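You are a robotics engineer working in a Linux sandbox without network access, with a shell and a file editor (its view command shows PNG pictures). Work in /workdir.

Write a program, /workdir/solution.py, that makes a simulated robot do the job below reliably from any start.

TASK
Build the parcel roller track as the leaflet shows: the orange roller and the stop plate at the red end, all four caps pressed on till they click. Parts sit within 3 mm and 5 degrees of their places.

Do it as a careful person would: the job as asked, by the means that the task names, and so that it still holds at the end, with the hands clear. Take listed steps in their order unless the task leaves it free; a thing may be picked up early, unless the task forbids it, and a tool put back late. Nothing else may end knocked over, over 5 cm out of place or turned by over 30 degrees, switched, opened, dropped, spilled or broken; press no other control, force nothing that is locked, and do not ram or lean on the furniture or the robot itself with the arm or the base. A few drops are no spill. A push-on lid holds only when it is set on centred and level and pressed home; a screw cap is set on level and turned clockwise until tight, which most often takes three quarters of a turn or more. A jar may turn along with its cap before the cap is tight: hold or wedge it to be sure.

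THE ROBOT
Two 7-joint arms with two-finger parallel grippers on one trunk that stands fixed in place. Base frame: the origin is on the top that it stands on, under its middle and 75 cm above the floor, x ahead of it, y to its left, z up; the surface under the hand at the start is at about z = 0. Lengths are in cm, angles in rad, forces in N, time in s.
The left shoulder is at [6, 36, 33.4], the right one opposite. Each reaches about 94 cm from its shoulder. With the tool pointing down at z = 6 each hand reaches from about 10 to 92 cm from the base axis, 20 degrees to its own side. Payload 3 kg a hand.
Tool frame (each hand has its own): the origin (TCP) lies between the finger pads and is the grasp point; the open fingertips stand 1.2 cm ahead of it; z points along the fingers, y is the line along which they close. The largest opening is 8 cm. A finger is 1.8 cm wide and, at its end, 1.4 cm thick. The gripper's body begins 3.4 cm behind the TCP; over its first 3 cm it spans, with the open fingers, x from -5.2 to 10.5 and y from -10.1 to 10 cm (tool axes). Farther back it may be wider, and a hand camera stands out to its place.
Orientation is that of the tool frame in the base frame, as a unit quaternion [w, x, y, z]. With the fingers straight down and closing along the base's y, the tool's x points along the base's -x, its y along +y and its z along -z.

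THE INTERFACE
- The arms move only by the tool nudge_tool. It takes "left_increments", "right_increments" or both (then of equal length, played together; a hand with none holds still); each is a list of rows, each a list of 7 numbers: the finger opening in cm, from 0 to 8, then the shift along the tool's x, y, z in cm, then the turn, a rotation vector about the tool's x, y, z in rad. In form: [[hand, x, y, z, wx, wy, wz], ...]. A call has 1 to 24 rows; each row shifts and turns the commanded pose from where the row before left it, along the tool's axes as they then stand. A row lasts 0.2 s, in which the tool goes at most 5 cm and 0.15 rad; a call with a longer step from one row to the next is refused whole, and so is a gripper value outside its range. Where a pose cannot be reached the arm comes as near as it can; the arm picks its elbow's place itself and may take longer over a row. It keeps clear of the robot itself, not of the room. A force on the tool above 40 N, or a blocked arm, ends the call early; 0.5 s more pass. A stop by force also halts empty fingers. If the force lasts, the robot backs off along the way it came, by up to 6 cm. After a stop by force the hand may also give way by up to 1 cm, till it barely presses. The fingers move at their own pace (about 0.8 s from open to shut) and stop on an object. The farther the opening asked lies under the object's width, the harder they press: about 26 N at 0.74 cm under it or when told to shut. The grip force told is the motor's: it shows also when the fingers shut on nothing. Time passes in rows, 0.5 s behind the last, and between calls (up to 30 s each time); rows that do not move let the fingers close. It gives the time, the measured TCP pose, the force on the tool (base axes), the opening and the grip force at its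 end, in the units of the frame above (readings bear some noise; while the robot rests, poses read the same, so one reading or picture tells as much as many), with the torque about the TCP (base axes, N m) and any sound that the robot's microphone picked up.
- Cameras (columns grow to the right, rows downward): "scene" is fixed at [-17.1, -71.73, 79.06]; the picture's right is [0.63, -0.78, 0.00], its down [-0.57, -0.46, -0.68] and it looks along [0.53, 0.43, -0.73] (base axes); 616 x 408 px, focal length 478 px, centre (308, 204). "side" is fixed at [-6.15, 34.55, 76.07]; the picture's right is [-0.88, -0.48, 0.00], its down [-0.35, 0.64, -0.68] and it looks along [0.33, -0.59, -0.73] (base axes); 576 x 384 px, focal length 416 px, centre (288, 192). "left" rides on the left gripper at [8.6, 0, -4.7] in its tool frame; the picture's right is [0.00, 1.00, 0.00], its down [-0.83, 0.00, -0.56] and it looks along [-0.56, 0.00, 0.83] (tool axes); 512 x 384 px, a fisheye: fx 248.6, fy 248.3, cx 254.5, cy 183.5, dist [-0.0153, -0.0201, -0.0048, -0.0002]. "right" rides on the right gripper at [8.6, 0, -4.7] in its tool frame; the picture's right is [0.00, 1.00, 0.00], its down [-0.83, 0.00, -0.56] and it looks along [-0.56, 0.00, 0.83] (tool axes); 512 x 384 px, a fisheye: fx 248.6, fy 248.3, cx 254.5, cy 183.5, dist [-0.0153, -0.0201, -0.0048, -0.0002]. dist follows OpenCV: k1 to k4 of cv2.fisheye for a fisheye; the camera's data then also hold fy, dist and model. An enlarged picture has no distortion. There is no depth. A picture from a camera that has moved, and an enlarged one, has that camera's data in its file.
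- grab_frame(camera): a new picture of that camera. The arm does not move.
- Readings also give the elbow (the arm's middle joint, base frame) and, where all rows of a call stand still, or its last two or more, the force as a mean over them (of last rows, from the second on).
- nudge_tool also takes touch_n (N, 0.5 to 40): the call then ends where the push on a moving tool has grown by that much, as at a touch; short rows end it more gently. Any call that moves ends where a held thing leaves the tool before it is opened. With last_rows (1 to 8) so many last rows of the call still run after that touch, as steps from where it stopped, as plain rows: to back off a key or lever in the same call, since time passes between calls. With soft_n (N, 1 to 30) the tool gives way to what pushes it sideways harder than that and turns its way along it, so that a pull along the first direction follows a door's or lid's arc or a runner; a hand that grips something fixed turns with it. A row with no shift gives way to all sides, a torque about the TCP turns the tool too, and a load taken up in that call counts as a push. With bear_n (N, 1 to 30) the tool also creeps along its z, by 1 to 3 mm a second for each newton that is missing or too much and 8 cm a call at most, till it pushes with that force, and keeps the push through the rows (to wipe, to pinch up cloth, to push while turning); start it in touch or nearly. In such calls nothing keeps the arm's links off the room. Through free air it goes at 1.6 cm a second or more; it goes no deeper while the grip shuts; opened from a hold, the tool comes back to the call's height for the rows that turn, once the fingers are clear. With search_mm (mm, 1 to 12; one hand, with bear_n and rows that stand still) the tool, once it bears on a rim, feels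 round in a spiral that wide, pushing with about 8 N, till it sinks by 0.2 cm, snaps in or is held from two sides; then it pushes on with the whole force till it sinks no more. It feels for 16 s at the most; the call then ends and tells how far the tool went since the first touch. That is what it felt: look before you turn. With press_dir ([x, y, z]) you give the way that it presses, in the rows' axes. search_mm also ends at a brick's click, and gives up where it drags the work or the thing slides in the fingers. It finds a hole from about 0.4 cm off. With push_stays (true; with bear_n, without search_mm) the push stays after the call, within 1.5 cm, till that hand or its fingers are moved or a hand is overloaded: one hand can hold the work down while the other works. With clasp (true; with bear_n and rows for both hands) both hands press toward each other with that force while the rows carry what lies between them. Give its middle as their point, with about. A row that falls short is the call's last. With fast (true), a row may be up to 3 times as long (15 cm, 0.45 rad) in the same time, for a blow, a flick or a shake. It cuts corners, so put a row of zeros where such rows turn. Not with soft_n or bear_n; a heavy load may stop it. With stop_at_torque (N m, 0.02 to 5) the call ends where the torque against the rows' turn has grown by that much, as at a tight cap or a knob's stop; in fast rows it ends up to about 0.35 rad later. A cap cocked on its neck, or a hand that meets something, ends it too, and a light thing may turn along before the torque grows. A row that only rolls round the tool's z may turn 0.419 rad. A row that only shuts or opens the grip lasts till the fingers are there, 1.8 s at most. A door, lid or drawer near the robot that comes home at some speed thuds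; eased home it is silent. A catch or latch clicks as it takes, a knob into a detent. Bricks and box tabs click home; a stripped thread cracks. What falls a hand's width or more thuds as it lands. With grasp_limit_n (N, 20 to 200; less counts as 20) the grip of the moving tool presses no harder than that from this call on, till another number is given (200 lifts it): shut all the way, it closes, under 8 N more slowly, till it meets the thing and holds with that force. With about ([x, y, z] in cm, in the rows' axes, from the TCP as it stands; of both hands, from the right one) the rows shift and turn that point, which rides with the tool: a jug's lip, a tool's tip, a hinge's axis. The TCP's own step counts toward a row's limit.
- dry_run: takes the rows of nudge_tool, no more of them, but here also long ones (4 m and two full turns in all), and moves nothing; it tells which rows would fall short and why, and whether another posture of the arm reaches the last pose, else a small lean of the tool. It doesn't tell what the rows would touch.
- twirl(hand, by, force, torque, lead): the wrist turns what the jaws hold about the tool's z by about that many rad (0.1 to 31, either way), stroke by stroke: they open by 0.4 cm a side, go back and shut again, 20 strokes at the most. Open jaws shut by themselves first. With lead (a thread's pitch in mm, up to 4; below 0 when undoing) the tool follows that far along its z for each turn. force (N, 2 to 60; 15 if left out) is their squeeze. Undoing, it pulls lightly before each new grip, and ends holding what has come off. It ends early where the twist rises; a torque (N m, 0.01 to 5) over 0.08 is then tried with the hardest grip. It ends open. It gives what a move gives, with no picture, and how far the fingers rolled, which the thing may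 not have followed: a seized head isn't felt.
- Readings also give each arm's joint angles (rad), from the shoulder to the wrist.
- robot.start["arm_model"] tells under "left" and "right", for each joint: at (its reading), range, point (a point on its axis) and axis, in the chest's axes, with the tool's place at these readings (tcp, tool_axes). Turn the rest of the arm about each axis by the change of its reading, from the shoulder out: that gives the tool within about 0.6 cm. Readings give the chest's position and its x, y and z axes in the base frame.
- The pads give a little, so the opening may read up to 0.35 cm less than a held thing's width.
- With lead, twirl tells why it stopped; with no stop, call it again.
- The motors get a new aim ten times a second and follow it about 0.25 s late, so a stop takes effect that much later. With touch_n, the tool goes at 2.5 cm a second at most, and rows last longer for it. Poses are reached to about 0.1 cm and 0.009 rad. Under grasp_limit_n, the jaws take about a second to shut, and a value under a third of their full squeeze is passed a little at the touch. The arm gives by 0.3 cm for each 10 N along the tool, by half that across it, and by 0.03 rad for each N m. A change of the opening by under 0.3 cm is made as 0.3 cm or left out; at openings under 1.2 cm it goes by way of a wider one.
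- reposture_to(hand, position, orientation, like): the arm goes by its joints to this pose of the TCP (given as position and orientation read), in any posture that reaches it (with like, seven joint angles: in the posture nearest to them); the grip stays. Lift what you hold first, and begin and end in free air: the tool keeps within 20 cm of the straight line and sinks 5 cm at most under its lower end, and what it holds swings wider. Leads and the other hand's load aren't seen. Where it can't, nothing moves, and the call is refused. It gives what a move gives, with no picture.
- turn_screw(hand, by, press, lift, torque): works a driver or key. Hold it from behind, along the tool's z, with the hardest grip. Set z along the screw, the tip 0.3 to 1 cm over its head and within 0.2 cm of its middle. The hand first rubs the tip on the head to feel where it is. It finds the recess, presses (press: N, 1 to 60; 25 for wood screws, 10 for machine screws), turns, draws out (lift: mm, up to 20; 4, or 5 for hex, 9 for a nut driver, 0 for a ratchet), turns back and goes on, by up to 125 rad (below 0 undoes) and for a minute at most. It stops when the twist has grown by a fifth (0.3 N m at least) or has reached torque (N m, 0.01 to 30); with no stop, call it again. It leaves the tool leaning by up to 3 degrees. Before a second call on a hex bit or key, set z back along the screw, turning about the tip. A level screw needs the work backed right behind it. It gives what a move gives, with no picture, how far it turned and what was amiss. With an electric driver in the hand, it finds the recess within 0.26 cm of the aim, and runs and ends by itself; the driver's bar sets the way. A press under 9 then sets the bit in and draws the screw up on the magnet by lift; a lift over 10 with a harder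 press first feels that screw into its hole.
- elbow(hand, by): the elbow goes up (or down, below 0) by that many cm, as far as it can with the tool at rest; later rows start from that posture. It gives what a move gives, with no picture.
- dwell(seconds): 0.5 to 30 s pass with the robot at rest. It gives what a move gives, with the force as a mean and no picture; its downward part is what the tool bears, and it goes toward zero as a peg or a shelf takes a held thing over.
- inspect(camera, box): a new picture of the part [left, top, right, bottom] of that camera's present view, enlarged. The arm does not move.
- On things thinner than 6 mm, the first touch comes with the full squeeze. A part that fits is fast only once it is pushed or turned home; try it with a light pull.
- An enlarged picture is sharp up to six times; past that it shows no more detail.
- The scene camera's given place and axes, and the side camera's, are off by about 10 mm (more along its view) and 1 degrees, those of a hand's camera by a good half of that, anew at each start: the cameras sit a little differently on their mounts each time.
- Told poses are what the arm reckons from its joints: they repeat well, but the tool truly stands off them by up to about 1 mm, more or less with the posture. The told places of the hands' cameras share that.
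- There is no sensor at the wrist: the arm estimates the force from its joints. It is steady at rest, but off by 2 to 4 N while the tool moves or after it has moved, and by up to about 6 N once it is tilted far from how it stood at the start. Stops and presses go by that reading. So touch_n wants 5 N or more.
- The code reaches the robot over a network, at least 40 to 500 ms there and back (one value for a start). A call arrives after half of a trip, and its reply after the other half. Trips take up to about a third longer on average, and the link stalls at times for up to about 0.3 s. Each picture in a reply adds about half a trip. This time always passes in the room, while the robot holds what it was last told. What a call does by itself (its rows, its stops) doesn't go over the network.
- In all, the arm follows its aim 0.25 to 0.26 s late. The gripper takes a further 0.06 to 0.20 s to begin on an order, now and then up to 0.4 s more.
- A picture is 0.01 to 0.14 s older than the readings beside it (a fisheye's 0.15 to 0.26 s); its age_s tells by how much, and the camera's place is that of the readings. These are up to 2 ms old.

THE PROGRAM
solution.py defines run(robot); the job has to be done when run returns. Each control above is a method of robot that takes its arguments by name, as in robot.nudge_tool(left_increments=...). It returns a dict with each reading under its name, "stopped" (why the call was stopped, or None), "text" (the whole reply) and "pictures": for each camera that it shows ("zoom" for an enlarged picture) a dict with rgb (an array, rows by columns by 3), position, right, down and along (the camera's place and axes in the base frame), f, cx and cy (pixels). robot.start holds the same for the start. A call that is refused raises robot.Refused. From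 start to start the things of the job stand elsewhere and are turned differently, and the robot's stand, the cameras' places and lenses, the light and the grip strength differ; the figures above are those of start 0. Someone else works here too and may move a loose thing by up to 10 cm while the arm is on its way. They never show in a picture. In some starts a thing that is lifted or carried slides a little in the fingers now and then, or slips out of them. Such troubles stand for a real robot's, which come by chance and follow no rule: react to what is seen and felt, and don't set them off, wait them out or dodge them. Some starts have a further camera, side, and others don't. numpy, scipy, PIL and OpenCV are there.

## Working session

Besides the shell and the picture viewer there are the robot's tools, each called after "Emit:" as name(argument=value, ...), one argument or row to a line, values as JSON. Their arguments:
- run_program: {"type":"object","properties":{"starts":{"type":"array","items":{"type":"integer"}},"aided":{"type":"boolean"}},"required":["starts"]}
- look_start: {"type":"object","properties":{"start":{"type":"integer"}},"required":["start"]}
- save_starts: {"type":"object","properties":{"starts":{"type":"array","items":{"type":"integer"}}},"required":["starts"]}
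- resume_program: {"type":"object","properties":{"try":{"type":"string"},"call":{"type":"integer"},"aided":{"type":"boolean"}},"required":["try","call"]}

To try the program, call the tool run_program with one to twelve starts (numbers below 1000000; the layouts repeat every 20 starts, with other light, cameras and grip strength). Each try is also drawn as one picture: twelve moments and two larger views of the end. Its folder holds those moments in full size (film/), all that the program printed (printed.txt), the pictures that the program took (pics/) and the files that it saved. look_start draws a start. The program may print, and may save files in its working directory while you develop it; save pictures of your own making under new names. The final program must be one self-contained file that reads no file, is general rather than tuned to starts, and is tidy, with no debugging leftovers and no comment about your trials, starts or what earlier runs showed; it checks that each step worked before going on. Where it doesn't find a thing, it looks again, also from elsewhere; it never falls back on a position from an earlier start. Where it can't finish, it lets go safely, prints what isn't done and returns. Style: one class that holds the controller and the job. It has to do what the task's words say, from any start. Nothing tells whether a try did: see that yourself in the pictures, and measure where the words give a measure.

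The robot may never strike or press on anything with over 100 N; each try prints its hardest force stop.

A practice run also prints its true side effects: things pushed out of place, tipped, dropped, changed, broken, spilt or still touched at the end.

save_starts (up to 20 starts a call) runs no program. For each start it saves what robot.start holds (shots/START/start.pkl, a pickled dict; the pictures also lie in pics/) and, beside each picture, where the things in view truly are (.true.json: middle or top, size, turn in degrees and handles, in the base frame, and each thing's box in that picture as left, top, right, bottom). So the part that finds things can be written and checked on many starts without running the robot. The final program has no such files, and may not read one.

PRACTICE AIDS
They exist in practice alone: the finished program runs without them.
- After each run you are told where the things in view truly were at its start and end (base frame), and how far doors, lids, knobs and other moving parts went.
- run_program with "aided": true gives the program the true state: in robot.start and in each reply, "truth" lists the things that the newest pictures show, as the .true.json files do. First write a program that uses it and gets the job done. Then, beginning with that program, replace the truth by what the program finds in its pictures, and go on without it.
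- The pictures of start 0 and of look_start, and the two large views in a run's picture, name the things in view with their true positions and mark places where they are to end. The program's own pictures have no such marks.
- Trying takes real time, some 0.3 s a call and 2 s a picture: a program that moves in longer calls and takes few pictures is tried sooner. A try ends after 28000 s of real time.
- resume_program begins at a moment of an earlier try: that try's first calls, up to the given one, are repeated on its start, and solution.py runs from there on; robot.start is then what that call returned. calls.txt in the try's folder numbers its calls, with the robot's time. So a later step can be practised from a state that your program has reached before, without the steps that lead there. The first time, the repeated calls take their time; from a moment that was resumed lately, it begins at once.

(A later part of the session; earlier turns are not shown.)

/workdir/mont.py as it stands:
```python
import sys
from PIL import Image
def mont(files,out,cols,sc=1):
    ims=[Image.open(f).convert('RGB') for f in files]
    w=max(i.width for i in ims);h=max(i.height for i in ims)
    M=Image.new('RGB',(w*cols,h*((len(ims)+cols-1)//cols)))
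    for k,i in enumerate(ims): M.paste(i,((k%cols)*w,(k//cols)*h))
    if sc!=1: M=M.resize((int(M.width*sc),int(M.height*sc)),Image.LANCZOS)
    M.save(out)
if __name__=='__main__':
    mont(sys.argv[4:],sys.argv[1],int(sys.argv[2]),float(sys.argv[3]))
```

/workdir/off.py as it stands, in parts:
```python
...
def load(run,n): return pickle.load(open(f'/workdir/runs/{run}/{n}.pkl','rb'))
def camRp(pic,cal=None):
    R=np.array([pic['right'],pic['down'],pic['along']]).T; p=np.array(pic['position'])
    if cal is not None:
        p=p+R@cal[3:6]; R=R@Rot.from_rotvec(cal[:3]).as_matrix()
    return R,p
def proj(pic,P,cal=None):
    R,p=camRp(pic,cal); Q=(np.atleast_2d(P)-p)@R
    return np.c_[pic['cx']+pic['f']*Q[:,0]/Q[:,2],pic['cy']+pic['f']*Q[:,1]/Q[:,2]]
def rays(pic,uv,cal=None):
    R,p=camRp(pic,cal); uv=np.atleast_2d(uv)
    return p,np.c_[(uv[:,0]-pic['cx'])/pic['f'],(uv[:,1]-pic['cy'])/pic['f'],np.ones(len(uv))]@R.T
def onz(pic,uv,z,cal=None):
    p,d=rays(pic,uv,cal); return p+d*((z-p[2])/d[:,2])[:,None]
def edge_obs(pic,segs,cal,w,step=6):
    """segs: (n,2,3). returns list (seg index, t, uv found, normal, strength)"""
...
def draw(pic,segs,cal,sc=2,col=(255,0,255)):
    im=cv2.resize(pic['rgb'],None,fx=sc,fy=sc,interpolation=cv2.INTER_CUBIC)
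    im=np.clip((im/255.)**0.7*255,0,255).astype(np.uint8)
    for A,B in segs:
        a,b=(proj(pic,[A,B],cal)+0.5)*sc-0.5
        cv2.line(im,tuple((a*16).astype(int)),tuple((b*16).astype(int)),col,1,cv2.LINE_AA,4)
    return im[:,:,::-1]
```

```bash
cd /workdir && python3 -c "
from off import *
import glob
np.set_printoptions(precision=3,suppress=True,linewidth=150)
for n in ['rf0','rf1','rf2','rf3','rf4','rf5','rf6','rfing8','hand0','lf0','lf1','lf2','lf3','lf4','lf5']:
    pic=load('006_start0',n); h='right' if n[0]!='l' else 'left'
    p,R=pic[h+'_pose']; Rc,pc=camRp(pic)
    M=np.array([[0,1,0],[-0.8271,0,-0.5620],[-0.5620,0,0.8271]]).T
    Rt=Rc@M.T
    print(n,p,pc-p-Rt@[8.6,0,-4.75],Rot.from_matrix(Rt@R.T).as_rotvec()*1000)
for i in range(20):
    s=pickle.load(open('shots/%d/start.pkl'%i,'rb'))
    o=[]
    for h in ('left','right'):
        pic=s['pictures'][h]; Rc,pc=camRp(pic);Rt=Rc@M.T
        o+=[Rt.T@(pc-s[h+'_position']),Rt.T@(pc-np.array(s['arm_model'][h]['tcp'])-s['chest position']),round(pic['f'],1),pic['cx'],pic['cy']]
    print(i,*o)
"
```

```text
rf0 [ 33.98 -24.01  24.19] [ 0.01  -0.076 -0.023] [ 0.228  0.041 -1.221]
rf1 [ 34.   -16.02  18.22] [ 0.042 -0.113 -0.017] [1.776 0.692 1.551]
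rf2 [ 36.09 -30.    18.17] [ 0.005 -0.104 -0.011] [0.72  1.545 0.478]
rf3 [ 32.98 -21.12  22.22] [ 0.001 -0.103 -0.01 ] [ 0.827 -0.664  2.062]
rf4 [ 35.46 -26.27  22.17] [ 0.025 -0.1   -0.015] [ 0.132 -0.051  1.254]
rf5 [ 37.18 -23.94  18.26] [ 0.032 -0.084  0.007] [ 0.423 -1.996 -0.004]
rf6 [ 28.72 -17.72  19.59] [-0.014 -0.082 -0.013] [-0.104  0.809  0.686]
rfing8 [ 39.42 -23.98  22.21] [-0.004 -0.094 -0.04 ] [ 1.723 -0.659 -0.169]
hand0 [ 35.08 -25.09  22.07] [ 0.014 -0.086  0.028] [0.236 0.297 0.072]
lf0 [ 27.69 -27.62  24.26] [-0.074 -0.009  0.019] [-1.116  2.225  2.162]
lf1 [ 31.57 -17.66  18.67] [-0.081  0.     0.01 ] [1.366 0.768 0.511]
lf2 [ 29.59 -21.08  18.49] [-0.053 -0.026 -0.   ] [ 0.208 -0.508  0.915]
lf3 [ 31.49 -22.22  22.49] [-0.089 -0.003 -0.022] [-0.256  1.039  0.534]
lf4 [29.63 -6.96 22.4 ] [-0.068  0.003  0.005] [-0.354  0.093  0.382]
lf5 [32.75  0.04 18.56] [-0.047 -0.036  0.006] [ 1.016 -0.103 -0.237]
0 [ 8.654  0.018 -4.773] [ 8.654  0.018 -4.763] 248.6 254.5 183.5 [ 8.588 -0.113 -4.754] [ 8.598 -0.103 -4.734] 248.6 254.5 183.5
1 [ 8.497  0.057 -4.796] [ 8.527  0.037 -4.776] 248.6 254.5 183.5 [ 8.644  0.098 -4.751] [ 8.674  0.068 -4.761] 248.6 254.5 183.5
2 [ 8.621  0.073 -4.757] [ 8.611  0.063 -4.757] 248.6 254.5 183.5 [ 8.68  -0.012 -4.758] [ 8.67  -0.032 -4.758] 248.6 254.5 183.5
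3 [ 8.648 -0.022 -4.774] [ 8.628 -0.032 -4.754] 248.6 254.5 183.5 [ 8.52  -0.042 -4.725] [ 8.52  -0.062 -4.745] 248.6 254.5 183.5
4 [ 8.531 -0.003 -4.774] [ 8.531  0.017 -4.764] 248.6 254.5 183.5 [ 8.633  0.053 -4.773] [ 8.623  0.043 -4.773] 248.6 254.5 183.5
5 [ 8.518  0.016 -4.764] [ 8.508  0.016 -4.764] 248.6 254.5 183.5 [ 8.625  0.095 -4.768] [ 8.615  0.095 -4.758] 248.6 254.5 183.5
6 [ 8.547 -0.043 -4.736] [ 8.567 -0.073 -4.736] 248.6 254.5 183.5 [ 8.451  0.052 -4.718] [ 8.481  0.052 -4.718] 248.6 254.5 183.5
7 [ 8.639 -0.051 -4.762] [ 8.619 -0.051 -4.762] 248.6 254.5 183.5 [ 8.486 -0.106 -4.746] [ 8.486 -0.106 -4.736] 248.6 254.5 183.5
8 [ 8.542  0.054 -4.755] [ 8.532  0.044 -4.775] 248.6 254.5 183.5 [ 8.716  0.016 -4.727] [ 8.716  0.006 -4.747] 248.6 254.5 183.5
9 [ 8.565 -0.065 -4.77 ] [ 8.575 -0.075 -4.79 ] 248.6 254.5 183.5 [ 8.504 -0.006 -4.752] [ 8.524  0.004 -4.742] 248.6 254.5 183.5
10 [ 8.565  0.057 -4.728] [ 8.575  0.077 -4.728] 248.6 254.5 183.5 [ 8.646  0.029 -4.718] [ 8.666  0.039 -4.738] 248.6 254.5 183.5
11 [ 8.564  0.041 -4.743] [ 8.564  0.061 -4.743] 248.6 254.5 183.5 [ 8.65   0.011 -4.749] [ 8.64   0.041 -4.729] 248.6 254.5 183.5
12 [ 8.65  -0.036 -4.771] [ 8.639 -0.056 -4.741] 248.6 254.5 183.5 [ 8.55  -0.088 -4.738] [ 8.56  -0.098 -4.718] 248.6 254.5 183.5
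13 [ 8.683  0.057 -4.753] [ 8.653  0.037 -4.773] 248.6 254.5 183.5 [ 8.63  -0.11  -4.766] [ 8.61  -0.13  -4.766] 248.6 254.5 183.5
14 [ 8.622  0.038 -4.763] [ 8.632  0.038 -4.783] 248.6 254.5 183.5 [ 8.644 -0.095 -4.731] [ 8.644 -0.095 -4.751] 248.6 254.5 183.5
15 [ 8.659  0.027 -4.754] [ 8.649  0.027 -4.754] 248.6 254.5 183.5 [ 8.601 -0.12  -4.711] [ 8.591 -0.1   -4.721] 248.6 254.5 183.5
16 [ 8.539  0.009 -4.752] [ 8.519  0.009 -4.752] 248.6 254.5 183.5 [ 8.566  0.094 -4.717] [ 8.566  0.104 -4.717] 248.6 254.5 183.5
17 [ 8.485  0.    -4.767] [ 8.495 -0.01  -4.747] 248.6 254.5 183.5 [ 8.578  0.107 -4.764] [ 8.578  0.107 -4.724] 248.6 254.5 183.5
18 [ 8.509 -0.038 -4.767] [ 8.499 -0.048 -4.757] 248.6 254.5 183.5 [ 8.537  0.075 -4.725] [ 8.517  0.055 -4.735] 248.6 254.5 183.5
19 [ 8.571 -0.059 -4.738] [ 8.581 -0.069 -4.738] 248.6 254.5 183.5 [ 8.491 -0.028 -4.719] [ 8.481 -0.028 -4.709] 248.6 254.5 183.5
```

```bash
cd /workdir && cat > ba1.py <<'EOF'
from off import *
np.set_printoptions(precision=3,suppress=True,linewidth=170)
run='006_start0'
names=['rb%d'%i for i in range(7)]+['lb%d'%i for i in range(6)]
pics=[load(run,n) for n in names]
# geometry: bed frame u = toward red end, v
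def geo(g):
    tip,sh,tail,hw,sw,r0,r1,rw,L,W=g
    arrow=[(tip,0),(sh,hw),(sh,sw),(tail,sw),(tail,-sw),(sh,-sw),(sh,-hw)]
    rect=[(r0,rw),(r1,rw),(r1,-rw),(r0,-rw)]
    pl=[(L,W),(L,-W),(-L,-W),(-L,W)]
    S=[]
    for poly in (arrow,rect,pl):
        for i in range(len(poly)): S.append([(*poly[i],0),(*poly[(i+1)%len(poly)],0)])
    return np.array(S,float)
def world(S,b):
    return S@Rot.from_euler('z',b[3]).as_matrix().T+b[:3]
g0=np.array([6.1,2.4,-6.2,2.05,.58,12.4,15.3,4.75,15.8,7.7])
x=np.r_[np.zeros(12),[22.9,-24,1.2,-np.pi/2],[23.6,-24,1.2,-np.pi/2],g0]
# coarse init from arrow mask
def arrowpts(pic):
    im=pic['rgb'].astype(float); m=(im.min(2)>130)&(im.max(2)-im.min(2)<45)
    lab,n=ndi.label(m); c=proj(pic,[23.6,-24,1.2])[0]
    best=min(range(1,n+1),key=lambda k: np.linalg.norm(np.argwhere(lab==k).mean(0)[::-1]-c)+(1e3 if not 300<(lab==k).sum()<9000 else 0))
    return np.argwhere(lab==best)[:,::-1]
def unpack(x,i):
    h=0 if names[i][0]=='r' else 1
    return x[6*h:6*h+6],x[12+4*h:16+4*h]
offs=[]
for i,pic in enumerate(pics):
    cal,b=unpack(x,i); P=onz(pic,arrowpts(pic),1.2); offs.append(np.r_[np.median(P[:,0]),(P[:,1].min()+P[:,1].max())/2]); print(names[i],offs[-1],np.ptp(P[:,1]))
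for it,w in enumerate([8,5,3,2,2]):
    obs=[]
    for i,pic in enumerate(pics):
        cal,b=unpack(x,i); b=b.copy()
        if it==0: b[:2]=offs[i]
        S=world(geo(x[20:30]),b)
        obs.append(edge_obs(pic,S if it>0 else S[:11],cal,w))
    def res(x,sp=False):
        out=[]
        for i,pic in enumerate(pics):
            cal,b=unpack(x,i); S=world(geo(x[20:30]),b); o=obs[i]; k=o[:,0].astype(int)
            P=S[k,0]+o[:,1:2]*(S[k,1]-S[k,0])
            out.append(((proj(pic,P,cal)-o[:,2:4])*o[:,4:6]).sum(1))
        if sp: return out
        return np.r_[np.concatenate(out),x[0:3]/.01*.3,x[3:6]/.5*.3,x[6:9]/.01*.3,x[9:12]/.5*.3,(x[20:30]-g0)*.1]
    r=least_squares(res,x,loss='cauchy',f_scale=0.5 if it else 2,x_scale='jac'); x=r.x
    print(it,x[:6],x[6:12],'\n',x[12:16],x[16:20],'\n',x[20:],'\n',np.array([np.median(abs(e)) for e in res(x,True)]))
J=r.jac; print('sd',np.sqrt(np.diag(np.linalg.inv(J.T@J)))*.3)
np.save('cal0.npy',x)
EOF
python3 ba1.py
```

```text
rb0 [ 22.876 -23.89 ] 12.22151332689769
rb1 [ 22.935 -24.163] 12.245980691029494
rb2 [ 22.789 -23.734] 12.20973289834589
rb3 [ 22.874 -24.305] 12.260003803561602
rb4 [ 22.98  -23.637] 12.268529701481445
rb5 [ 22.826 -23.87 ] 12.312886915536687
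rb6 [ 23.171 -24.613] 12.305344797502276
lb0 [ 23.379 -23.758] 11.714921775040864
lb1 [ 23.452 -23.607] 11.748960956552967
lb2 [ 23.431 -23.797] 11.577802877750543
lb3 [ 23.34  -23.854] 11.794731258856558
lb4 [ 23.367 -23.387] 11.660543544714109
lb5 [ 23.392 -23.465] 11.58687589436796
0 [-0.009  0.002  0.005 -0.266  0.258  0.617] [ 0.002 -0.005 -0.002  0.336  0.253 -0.75 ] 
 [ 23.598 -24.026   1.338  -1.573] [ 23.478 -23.896   1.343  -1.572] 
 [ 6.131  2.447 -5.923  2.035  0.581 12.267 15.078  4.611 15.8    7.7  ] 
 [0.118 0.094 0.078 0.077 0.087 0.104 0.086 0.081 0.134 0.104 0.129 0.087 0.116]
1 [-0.008  0.003  0.006 -0.297  0.307  0.604] [ 0.003 -0.006 -0.002  0.424  0.308 -0.724] 
 [ 23.594 -24.097   1.292  -1.574] [ 23.526 -23.975   1.311  -1.572] 
 [ 6.071  2.386 -6.     2.038  0.582 12.217 15.031  4.615 15.504  7.583] 
 [0.175 0.194 0.151 0.129 0.147 0.139 0.134 0.157 0.179 0.244 0.221 0.205 0.281]
2 [-0.009  0.003  0.005 -0.302  0.282  0.641] [ 0.002 -0.005 -0.002  0.338  0.238 -0.749] 
 [ 23.59  -24.108   1.282  -1.573] [ 23.472 -23.981   1.32   -1.572] 
 [ 6.054  2.369 -6.012  2.037  0.582 12.193 15.005  4.611 15.477  7.56 ] 
 [0.159 0.135 0.142 0.083 0.151 0.138 0.088 0.163 0.168 0.132 0.127 0.162 0.16 ]
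3 [-0.009  0.003  0.005 -0.297  0.28   0.644] [ 0.002 -0.005 -0.002  0.36   0.251 -0.74 ] 
 [ 23.59  -24.112   1.284  -1.573] [ 23.477 -23.994   1.319  -1.572] 
 [ 6.05   2.365 -6.014  2.037  0.581 12.19  15.002  4.611 15.475  7.558] 
 [0.159 0.129 0.151 0.088 0.159 0.134 0.104 0.142 0.172 0.139 0.125 0.166 0.141]
4 [-0.009  0.003  0.005 -0.297  0.28   0.645] [ 0.002 -0.005 -0.002  0.367  0.256 -0.739] 
 [ 23.591 -24.112   1.284  -1.573] [ 23.48  -23.997   1.321  -1.572] 
 [ 6.05   2.365 -6.014  2.037  0.581 12.189 15.001  4.611 15.474  7.558] 
 [0.156 0.129 0.153 0.087 0.162 0.133 0.102 0.152 0.174 0.146 0.161 0.163 0.147]
sd [0.    0.    0.    0.009 0.012 0.013 0.    0.    0.    0.011 0.013 0.013 0.003 0.004 0.012 0.    0.006 0.005 0.013 0.    0.011 0.005 0.006 0.006 0.002 0.004 0.004 0.003
 0.003 0.002]
```

```bash
cd /workdir/runs/006_start0 && python3 ../../mont.py ../../v/a.png 4 1 rramp0.png rramp5.png rramp6.png lramp2.png rstop0.png rstop6.png lstop2.png lstop5.png rroll2.png rpa2.png rpb1.png lrailend4.png
```

```text
(no output)
```

View /workdir/v/a.png

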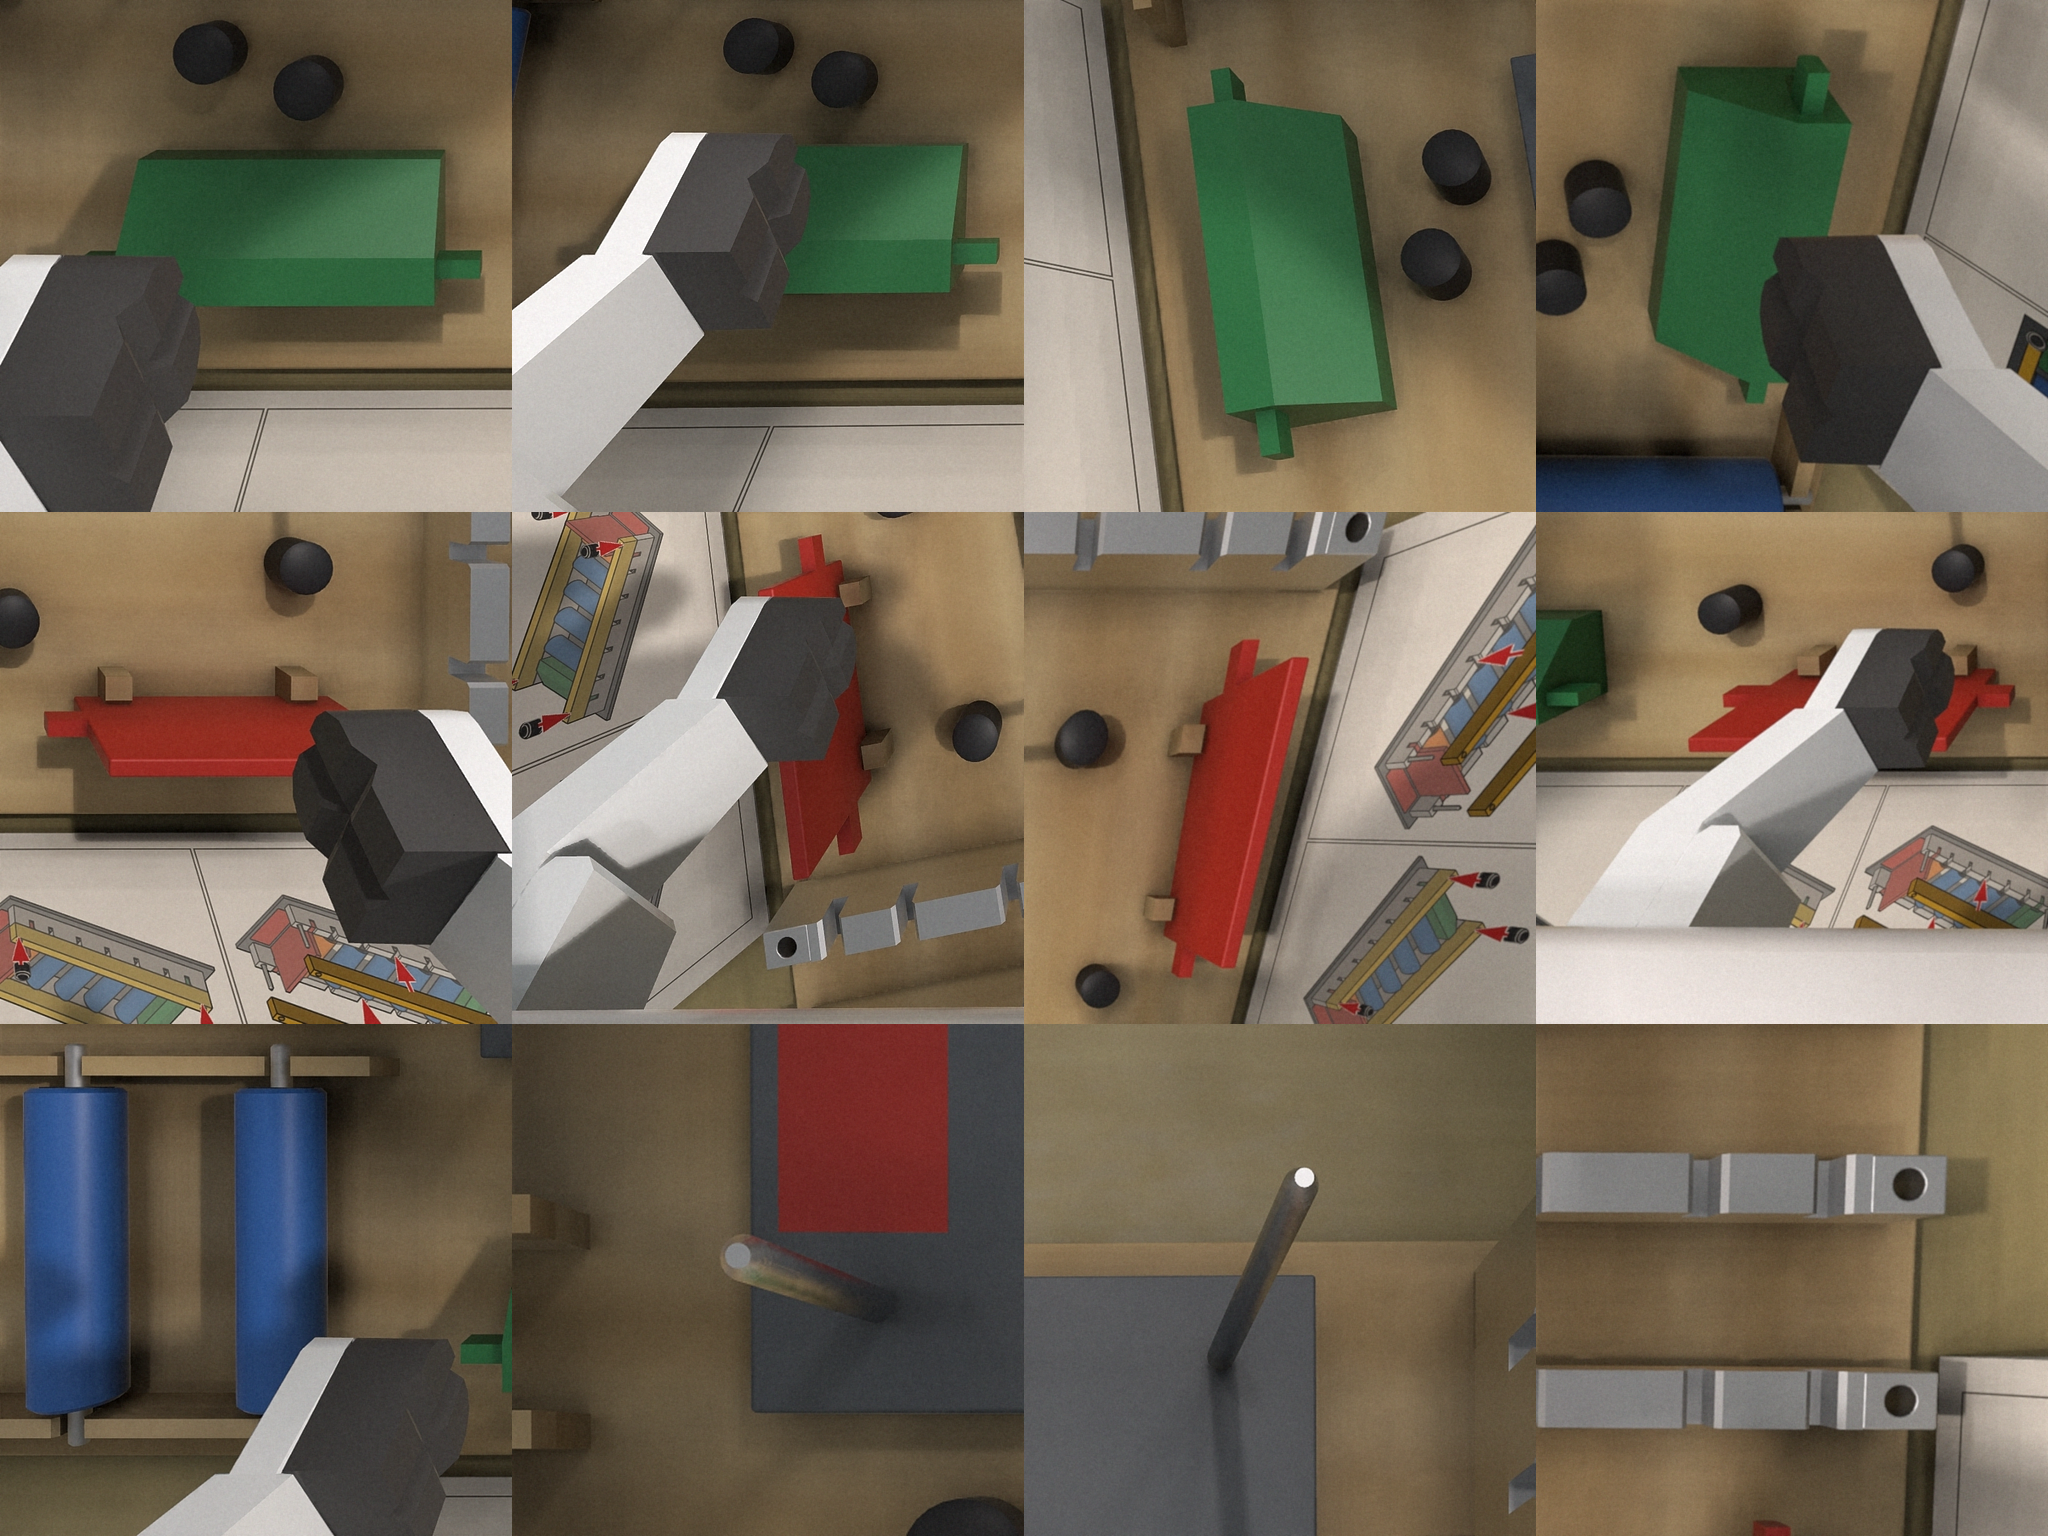

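```bash
cd /workdir && cat > fitdim.py <<'EOF'
from off import *
from scipy.spatial import ConvexHull
np.set_printoptions(precision=3,suppress=True,linewidth=170)
X=np.load('cal0.npy')
def prism(prof,y0,y1):
    n=len(prof); V=np.array([(a,y,b) for y in (y0,y1) for a,b in prof],float)
    E=[(i,(i+1)%n) for i in range(n)]+[(n+i,n+(i+1)%n) for i in range(n)]+[(i,n+i) for i in range(n)]
    return V,E
def rect(x0,x1,z0,z1): return [(x0,z0),(x1,z0),(x1,z1),(x0,z1)]
def ramp(g):
    L,xf,xb,hf,xt,H,t0,t1,z0,z1,T=g
    return [prism([(xf,0),(xb,0),(xb,H),(xt,H),(xf,hf)],-L,L),prism(rect(t0,t1,z0,z1),L,T),prism(rect(t0,t1,z0,z1),-T,-L)]
def stop(g):
    L,t,H,z0,z1,T=g
    return [prism(rect(-t,t,0,H),-L,L),prism(rect(-t,t,z0,z1),L,T),prism(rect(-t,t,z0,z1),-T,-L)]
def rail(g):
    s1,s2,s3,sw,ch,chd,dep,H,W,L=g
    sl=[-s3,-s2,-s1,0,s1,s2,s3]; out=[prism(rect(-L,L,0,H-dep),-W,W)]
    ed=[-L]+[v for s in sl for v in (s-sw,s+sw)]+[L]
    for i in range(8):
        a,b=ed[2*i:2*i+2]; ca=ch if i else 1e-3; cb=ch if i<7 else 1e-3
        out.append(prism([(a,H-dep),(b,H-dep),(b,H-chd),(b-cb,H),(a+ca,H),(a,H-chd)],-W,W))
    return out
def segs(pcs,b):
    R=Rot.from_euler('z',b[3]).as_matrix()
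    return np.array([[V[i],V[j]] for V,E in pcs for i,j in E])@R.T+b[:3]
def hidden(pcs,b,P,c,pic,h):
    R=Rot.from_euler('z',b[3]).as_matrix(); hid=np.zeros(len(P),bool)
    hulls=[V@R.T+b[:3] for V,E in pcs]
    p,Rt=pic[h+'_pose']
    for s in(-1,1):
        hulls.append(np.array([(x,s*y,z) for x in(-1.2,1.2) for y,z in[(3.7,1.5),(5.7,1.5),(7,-3.4),(3.7,-3.4)]])@Rt.T+p)
    for V in hulls:
        eq=ConvexHull(V).equations; d=c-P; a=P@eq[:,:3].T+eq[:,3]+0.02; bb=d@eq[:,:3].T
        with np.errstate(all='ignore'): t=-a/bb
        lo=np.where(bb<0,t,0).max(1); hi=np.where(bb>0,t,1).min(1); hid|=lo<hi
    return hid
def fit(fn,g0,b0,names,out,ws=(8,5,3,2),fixz=False):
    pics=[load(*n) for n in names]; hs=['right' if p['position'][1]-0 is not None and np.linalg.norm(p['position']-p['right_pose'][0])<11 else 'left' for p in pics]
    cals=[X[:6] if h=='right' else X[6:12] for h in hs]
    g0=np.array(g0,float); n=len(pics); x=np.r_[b0,g0,np.zeros(3)]
    def B(x,i): return x[:4]+(np.r_[x[-3:],0] if hs[i]=='left' else 0)
    for w in ws:
        obs=[]
        for i,pic in enumerate(pics):
            pcs=fn(x[4:-3]); S=segs(pcs,B(x,i)); o=edge_obs(pic,S,cals[i],w,4); k=o[:,0].astype(int)
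            P=S[k,0]+o[:,1:2]*(S[k,1]-S[k,0]); obs.append(o[~hidden(pcs,B(x,i),P,camRp(pic,cals[i])[1],pic,hs[i])])
        def res(x):
            out=[]; pcs=fn(x[4:-3])
            for i,pic in enumerate(pics):
                S=segs(pcs,B(x,i)); o=obs[i]; k=o[:,0].astype(int); P=S[k,0]+o[:,1:2]*(S[k,1]-S[k,0])
                out.append(((proj(pic,P,cals[i])-o[:,2:4])*o[:,4:6]).sum(1))
            return np.r_[np.concatenate(out),(x[4:-3]-g0)*2,(x[:4]-b0)*2,x[-3:]*2]
        x=least_squares(res,x,loss='cauchy',f_scale=w/4).x
    print(out,x[:4],x[4:-3],x[-3:],np.median(abs(res(x))))
    ims=[]
    for i,pic in enumerate(pics[:6]):
        im=draw(pic,[],None,1).copy(); pcs=fn(x[4:-3]); S=segs(pcs,B(x,i))
        P=np.concatenate([A+np.linspace(0,1,int(np.linalg.norm(Bb-A)*8)+2)[:,None]*(Bb-A) for A,Bb in S]); P=P[~hidden(pcs,B(x,i),P,camRp(pic,cals[i])[1],pic,hs[i])]
        for u,v in np.round(proj(pic,P,cals[i])).astype(int):
            if 0<=u<512 and 0<=v<512: im[v,u]=(255,0,255) if out!='stop' else (255,255,0)
        ims.append(im)
    cv2.imwrite('v/fit_%s.png'%out,np.vstack([np.hstack(ims[:3]),np.hstack(ims[3:6])]))
if __name__=='__main__':
    r='006_start0';q='004_start0'
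    fit(ramp,[4.8,-2.1,2.1,1.4,.9,3.1,1.1,1.7,1.5,2.6,6.4],[39.2,-33.05,.68,0],[(q,'ramp2'),(q,'ramp'),(r,'rramp6'),(r,'lramp2'),(r,'lramp5'),(r,'rramp0')]+[(r,'rramp%d'%i) for i in range(1,6)]+[(r,'lramp%d'%i) for i in (0,1,3,4)],'ramp')
    fit(stop,[4.8,.3,6.2,1.3,2.4,6.4],[40.3,-13.55,.88,0],[(q,'stop2'),(q,'stop'),(r,'rstop6'),(r,'lstop2'),(r,'lstop5'),(r,'rstop0')]+[(r,'rstop%d'%i) for i in range(1,6)]+[(r,'lstop%d'%i) for i in (0,1,3,4)],'stop')
    fit(rail,[4.2,8.4,11.5,.38,.13,.2,1.3,2.8,.7,14.3],[29.7,-4,.7,0],[(q,'railz0'),(q,'railz1'),(q,'railz2'),(q,'railz3'),(r,'lrailend4'),(r,'lrail4'),(r,'lrailend5'),(r,'lrail5'),(r,'lrailend1')],'rail',ws=(8,5,3,2,2))
EOF
python3 fitdim.py; python3 mont.py v/a.png 1 1 v/fit_ramp.png v/fit_rail.png
```

```text
ramp [ 39.158 -33.116   0.507  -0.002] [ 5.    -2.066  2.144  1.384  0.637  3.077  1.293  1.543  1.393  3.079  6.386] [-0.137  0.146  0.086] 0.37744299647601537
stop [ 40.333 -13.632   0.735  -0.002] [4.967 0.286 6.122 1.729 2.651 6.404] [-0.11   0.1   -0.044] 0.4170137110016965
rail [29.679 -4.012  0.645 -0.002] [ 4.27   8.554 11.534  0.388 -0.003  0.014  1.079  2.784  0.691 14.287] [-0.021 -0.012 -0.055] 0.5707365964841665
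```

View /workdir/v/a.png

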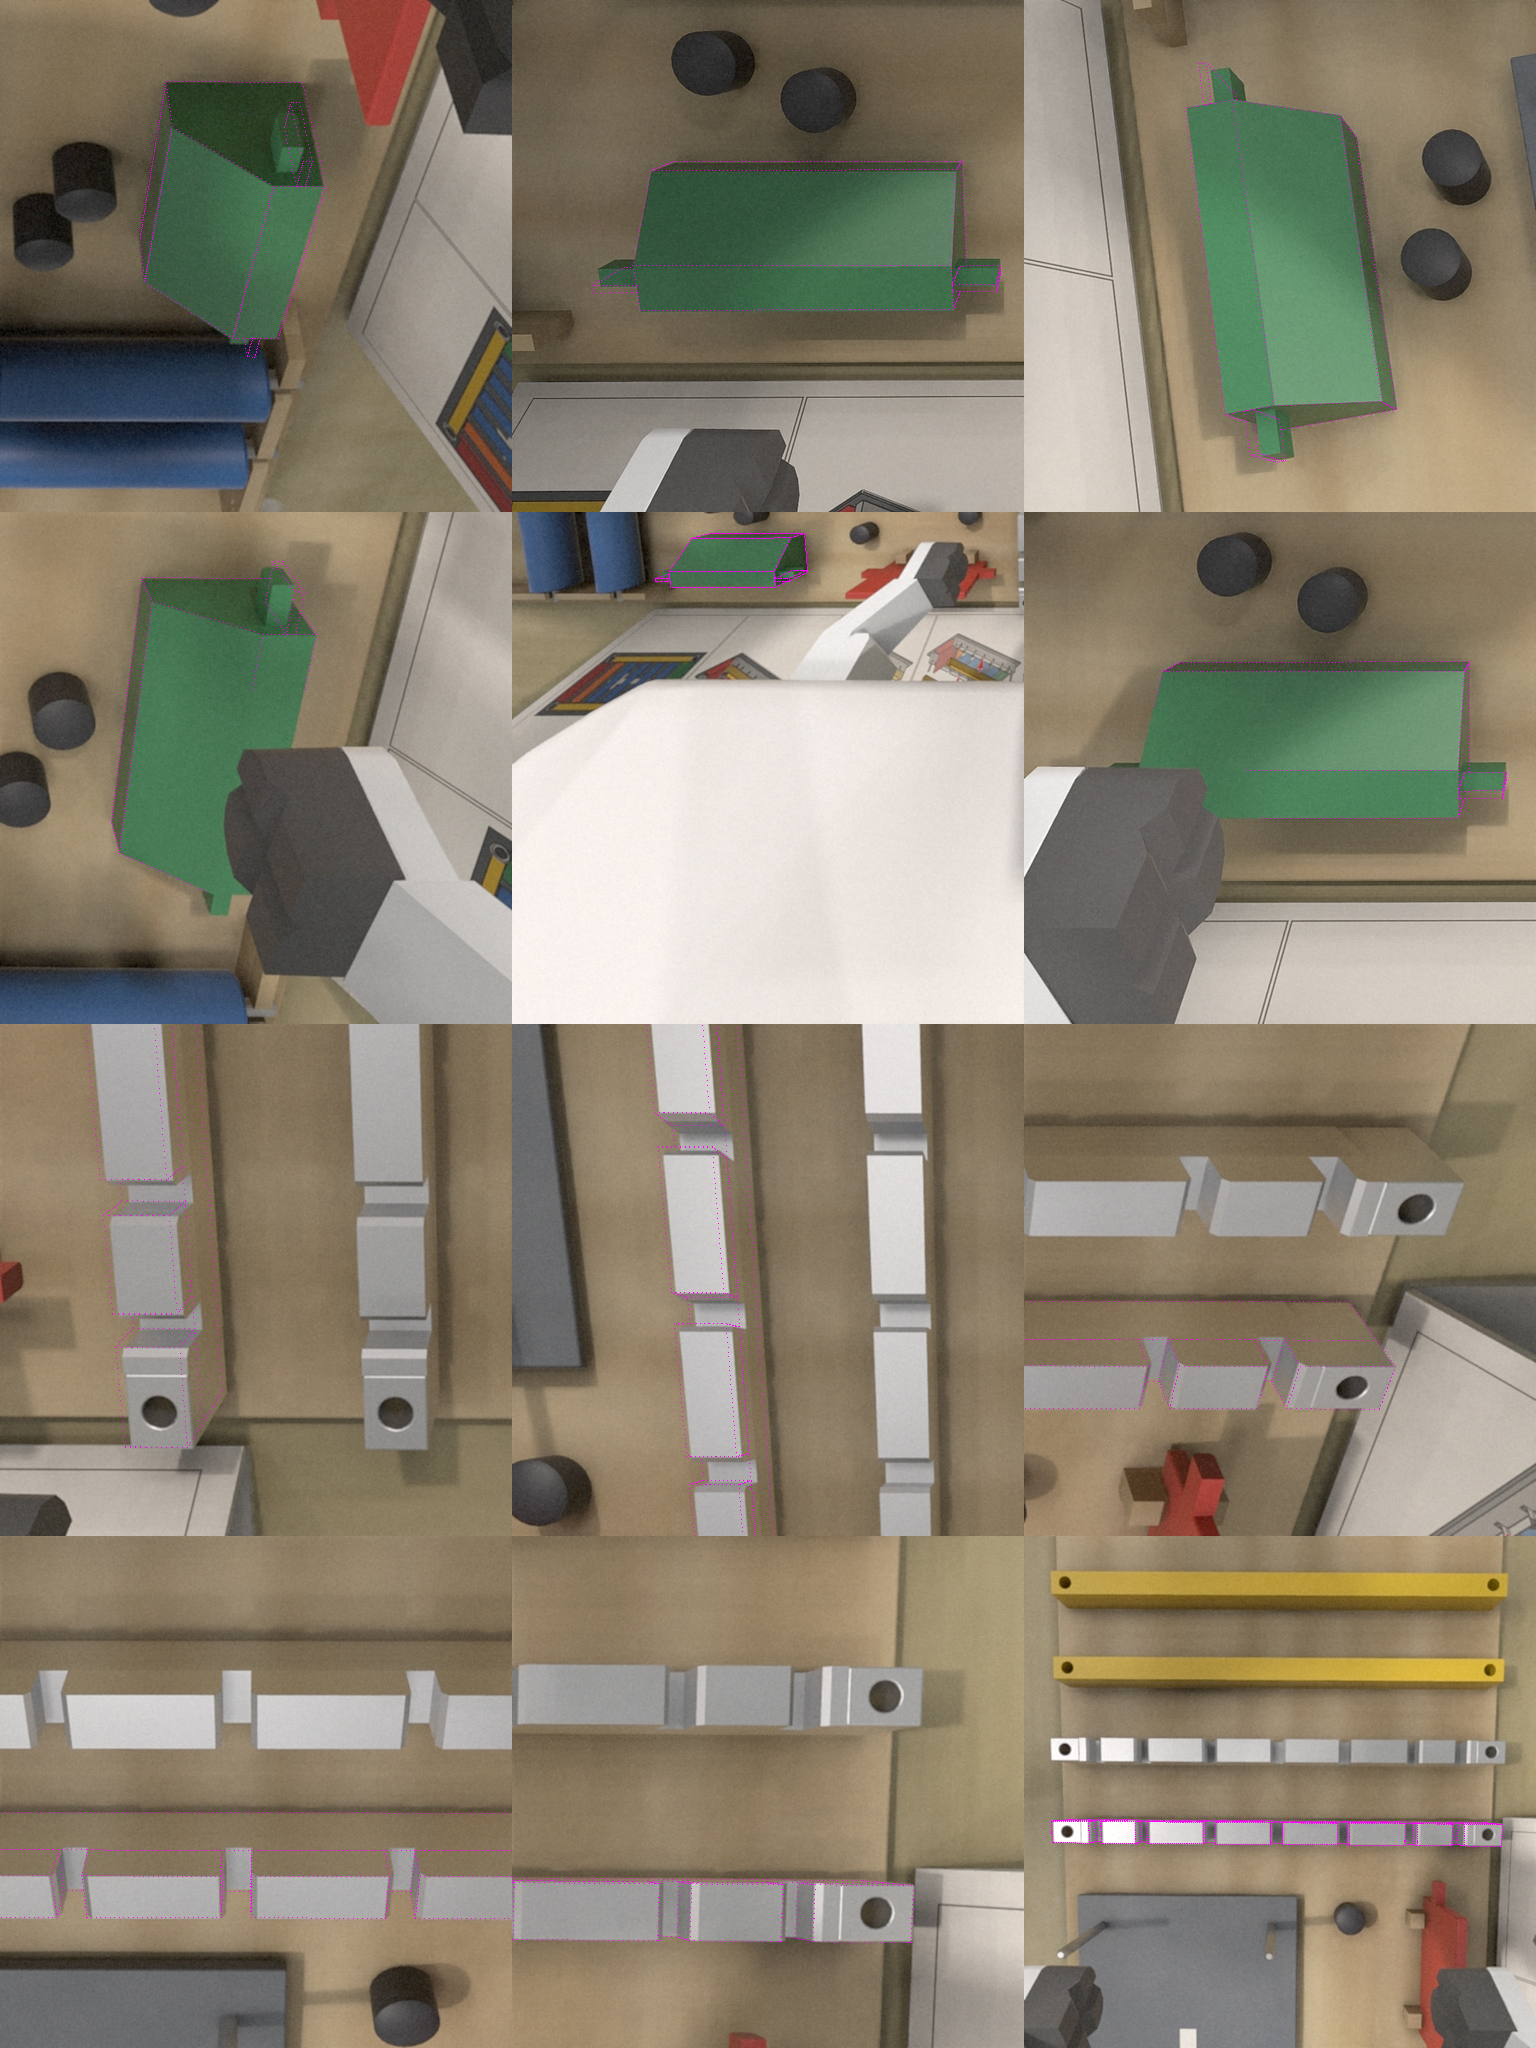

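```bash
cd /workdir && cat > fd2.py <<'EOF'
from fitdim import *
r='006_start0';q='004_start0'
fit(ramp,[5,-2.1,2.1,1.4,.6,3.1,.8,1.4,1.6,2.5,6.4],[39.2,-33.1,.55,0],[(q,'ramp2'),(q,'ramp'),(r,'rramp6'),(r,'lramp2'),(r,'lramp5'),(r,'rramp0')]+[(r,'rramp%d'%i) for i in range(1,6)]+[(r,'lramp%d'%i) for i in (0,1,3,4)],'ramp',ws=(5,3,2))
fit(rail,[4.27,8.54,11.5,.34,.13,.15,1.1,2.8,.7,14.3],[29.7,-4,.6,0],[(q,'railz2'),(q,'railz3'),(r,'lrailend4'),(r,'lrail4'),(r,'lrailend5'),(r,'lrail5'),(r,'lrailend1')],'rail',ws=(4,3,2,2))
# pin tips: bright small discs
def tri(obs):
    A=0;b=0
    for p,d in obs:
        d=d/np.linalg.norm(d); M=np.eye(3)-np.outer(d,d); A=A+M; b=b+M@p
    P=np.linalg.solve(A,b); return P,[round(float(np.linalg.norm(np.cross(P-p,d/np.linalg.norm(d)))),3) for p,d in obs]
for nm,P0 in (('rpa',[29.5,-37.6,7.6]),('rpb',[17.7,-10.6,7.6])):
    obs=[]
    for i in range(7):
        pic=load(r,nm+str(i)); u,v=proj(pic,P0,X[:6])[0]; g=cv2.GaussianBlur(pic['rgb'].min(2).astype(np.float32),(0,0),1)
        rad=0.17*pic['f']/np.linalg.norm(P0-pic['position'])
        dog=cv2.GaussianBlur(g,(0,0),rad*.7)-cv2.GaussianBlur(g,(0,0),rad*1.5)
        yy,xx=np.mgrid[:512,:512]; dog[np.hypot(xx-u,yy-v)>3*rad]=-1e3
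        vv,uu=np.unravel_index(dog.argmax(),dog.shape); p,d=rays(pic,[uu,vv],X[:6]); obs.append((p,d[0]))
    print(nm,tri(obs))
for nm,z in(('lrail4',3.4),('lrail4',2.8)):
    pic=load(r,nm); g=pic['rgb'].astype(float).max(2); lab,n=ndi.label(g<60)
    for k in range(1,n+1):
        m=lab==k
        if 50<m.sum()<200: c=np.argwhere(m).mean(0)[::-1]; print(z,onz(pic,c,z,X[6:12]),2*np.sqrt(m.sum()/np.pi)*27/pic['f'])
pic=load(r,'lrailend4'); print(onz(pic,[[1892-1536,1185-1024],[1927-1536,1185-1024]],3.4,X[6:12]))
pic=load(r,'rpa2'); print(onz(pic,[[726-512,1255-1024],[750-512,1255-1024],[745-512,1235-1024],[735-512,1278-1024]],7.5,X[:6]))
pic=load(r,'rroll2'); print(onz(pic,[[24,1200-1024],[128,1200-1024],[75,1045-1024],[75,1089-1024],[75,1412-1024],[75,1446-1024],[66,1060-1024],[83,1060-1024]],2.3,X[:6]))
pic=load(r,'rfing8')
EOF
python3 fd2.py; python3 mont.py v/a.png 1 1 v/fit_ramp.png v/fit_rail.png
```

```text
ramp [ 39.201 -33.118   0.503  -0.001] [ 5.001 -2.107  2.103  1.383  0.596  3.077  0.802  1.408  1.761  2.661  6.405] [-0.14   0.147  0.09 ] 0.3745196847298306
rail [29.711 -4.005  0.615 -0.001] [ 4.276  8.566 11.558  0.379  0.108  0.285  1.317  2.778  0.702 14.199] [ 0.011 -0.005  0.015] 0.33287199777721166
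rpa (array([ 29.396, -37.496,   7.371]), [0.014, 0.035, 0.028, 0.034, 0.021, 0.014, 0.061])
rpb (array([ 17.76 , -10.623,   7.362]), [0.078, 0.093, 0.046, 0.058, 0.076, 0.069, 0.337])
3.4 [[16.683 11.268  3.4  ]] 0.6343337756523183
3.4 [[16.692  6.196  3.4  ]] 0.6079700093556933
3.4 [[21.347  1.205  3.4  ]] 0.5640570959829121
3.4 [[16.374  1.21   3.4  ]] 0.6416673577316261
3.4 [[25.529  1.062  3.4  ]] 0.6942041780452598
3.4 [[43.023  1.155  3.4  ]] 0.6416673577316261
3.4 [[38.08   0.981  3.4  ]] 0.5118734738770019
3.4 [[16.363 -3.976  3.4  ]] 0.619406184053246
3.4 [[29.731 -3.977  3.4  ]] 0.6231716058726392
3.4 [[33.914 -4.018  3.4  ]] 0.6560886495498979
3.4 [[43.032 -4.003  3.4  ]] 0.6343337756523183
3.4 [[41.137 -4.8    3.4  ]] 0.5681894376448374
3.4 [[38.885 -9.077  3.4  ]] 0.5963145509783576
3.4 [[ 18.494 -10.131   3.4  ]] 0.8208236419823666
3.4 [[ 29.724 -10.001   3.4  ]] 0.8151035469142772
3.4 [[ 43.087 -16.159   3.4  ]] 0.6840197016519722
2.8 [[16.401 11.552  2.8  ]] 0.6343337756523183
2.8 [[16.41   6.372  2.8  ]] 0.6079700093556933
2.8 [[21.164  1.274  2.8  ]] 0.5640570959829121
2.8 [[16.085  1.28   2.8  ]] 0.6416673577316261
2.8 [[25.436  1.128  2.8  ]] 0.6942041780452598
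2.8 [[43.302  1.224  2.8  ]] 0.6416673577316261
2.8 [[38.254  1.046  2.8  ]] 0.5118734738770019
2.8 [[16.074 -4.017  2.8  ]] 0.619406184053246
2.8 [[29.727 -4.018  2.8  ]] 0.6231716058726392
2.8 [[33.999 -4.059  2.8  ]] 0.6560886495498979
2.8 [[43.312 -4.044  2.8  ]] 0.6343337756523183
2.8 [[41.376 -4.858  2.8  ]] 0.5681894376448374
2.8 [[39.076 -9.226  2.8  ]] 0.5963145509783576
2.8 [[ 18.25  -10.303   2.8  ]] 0.8208236419823666
2.8 [[ 29.72 -10.17   2.8 ]] 0.8151035469142772
2.8 [[ 43.367 -16.459   2.8  ]] 0.6840197016519722
[[42.674  1.119  3.4  ]
 [43.505  1.122  3.4  ]]
[[ 29.415 -37.59    7.5  ]
 [ 29.416 -37.291   7.5  ]
 [ 29.167 -37.352   7.5  ]
 [ 29.702 -37.479   7.5  ]]
[[ 35.703 -53.582   2.3  ]
 [ 35.709 -50.316   2.3  ]
 [ 30.819 -51.928   2.3  ]
 [ 32.204 -51.943   2.3  ]
 [ 42.426 -52.055   2.3  ]
 [ 43.508 -52.067   2.3  ]
 [ 31.291 -52.215   2.3  ]
 [ 31.292 -51.682   2.3  ]]
```

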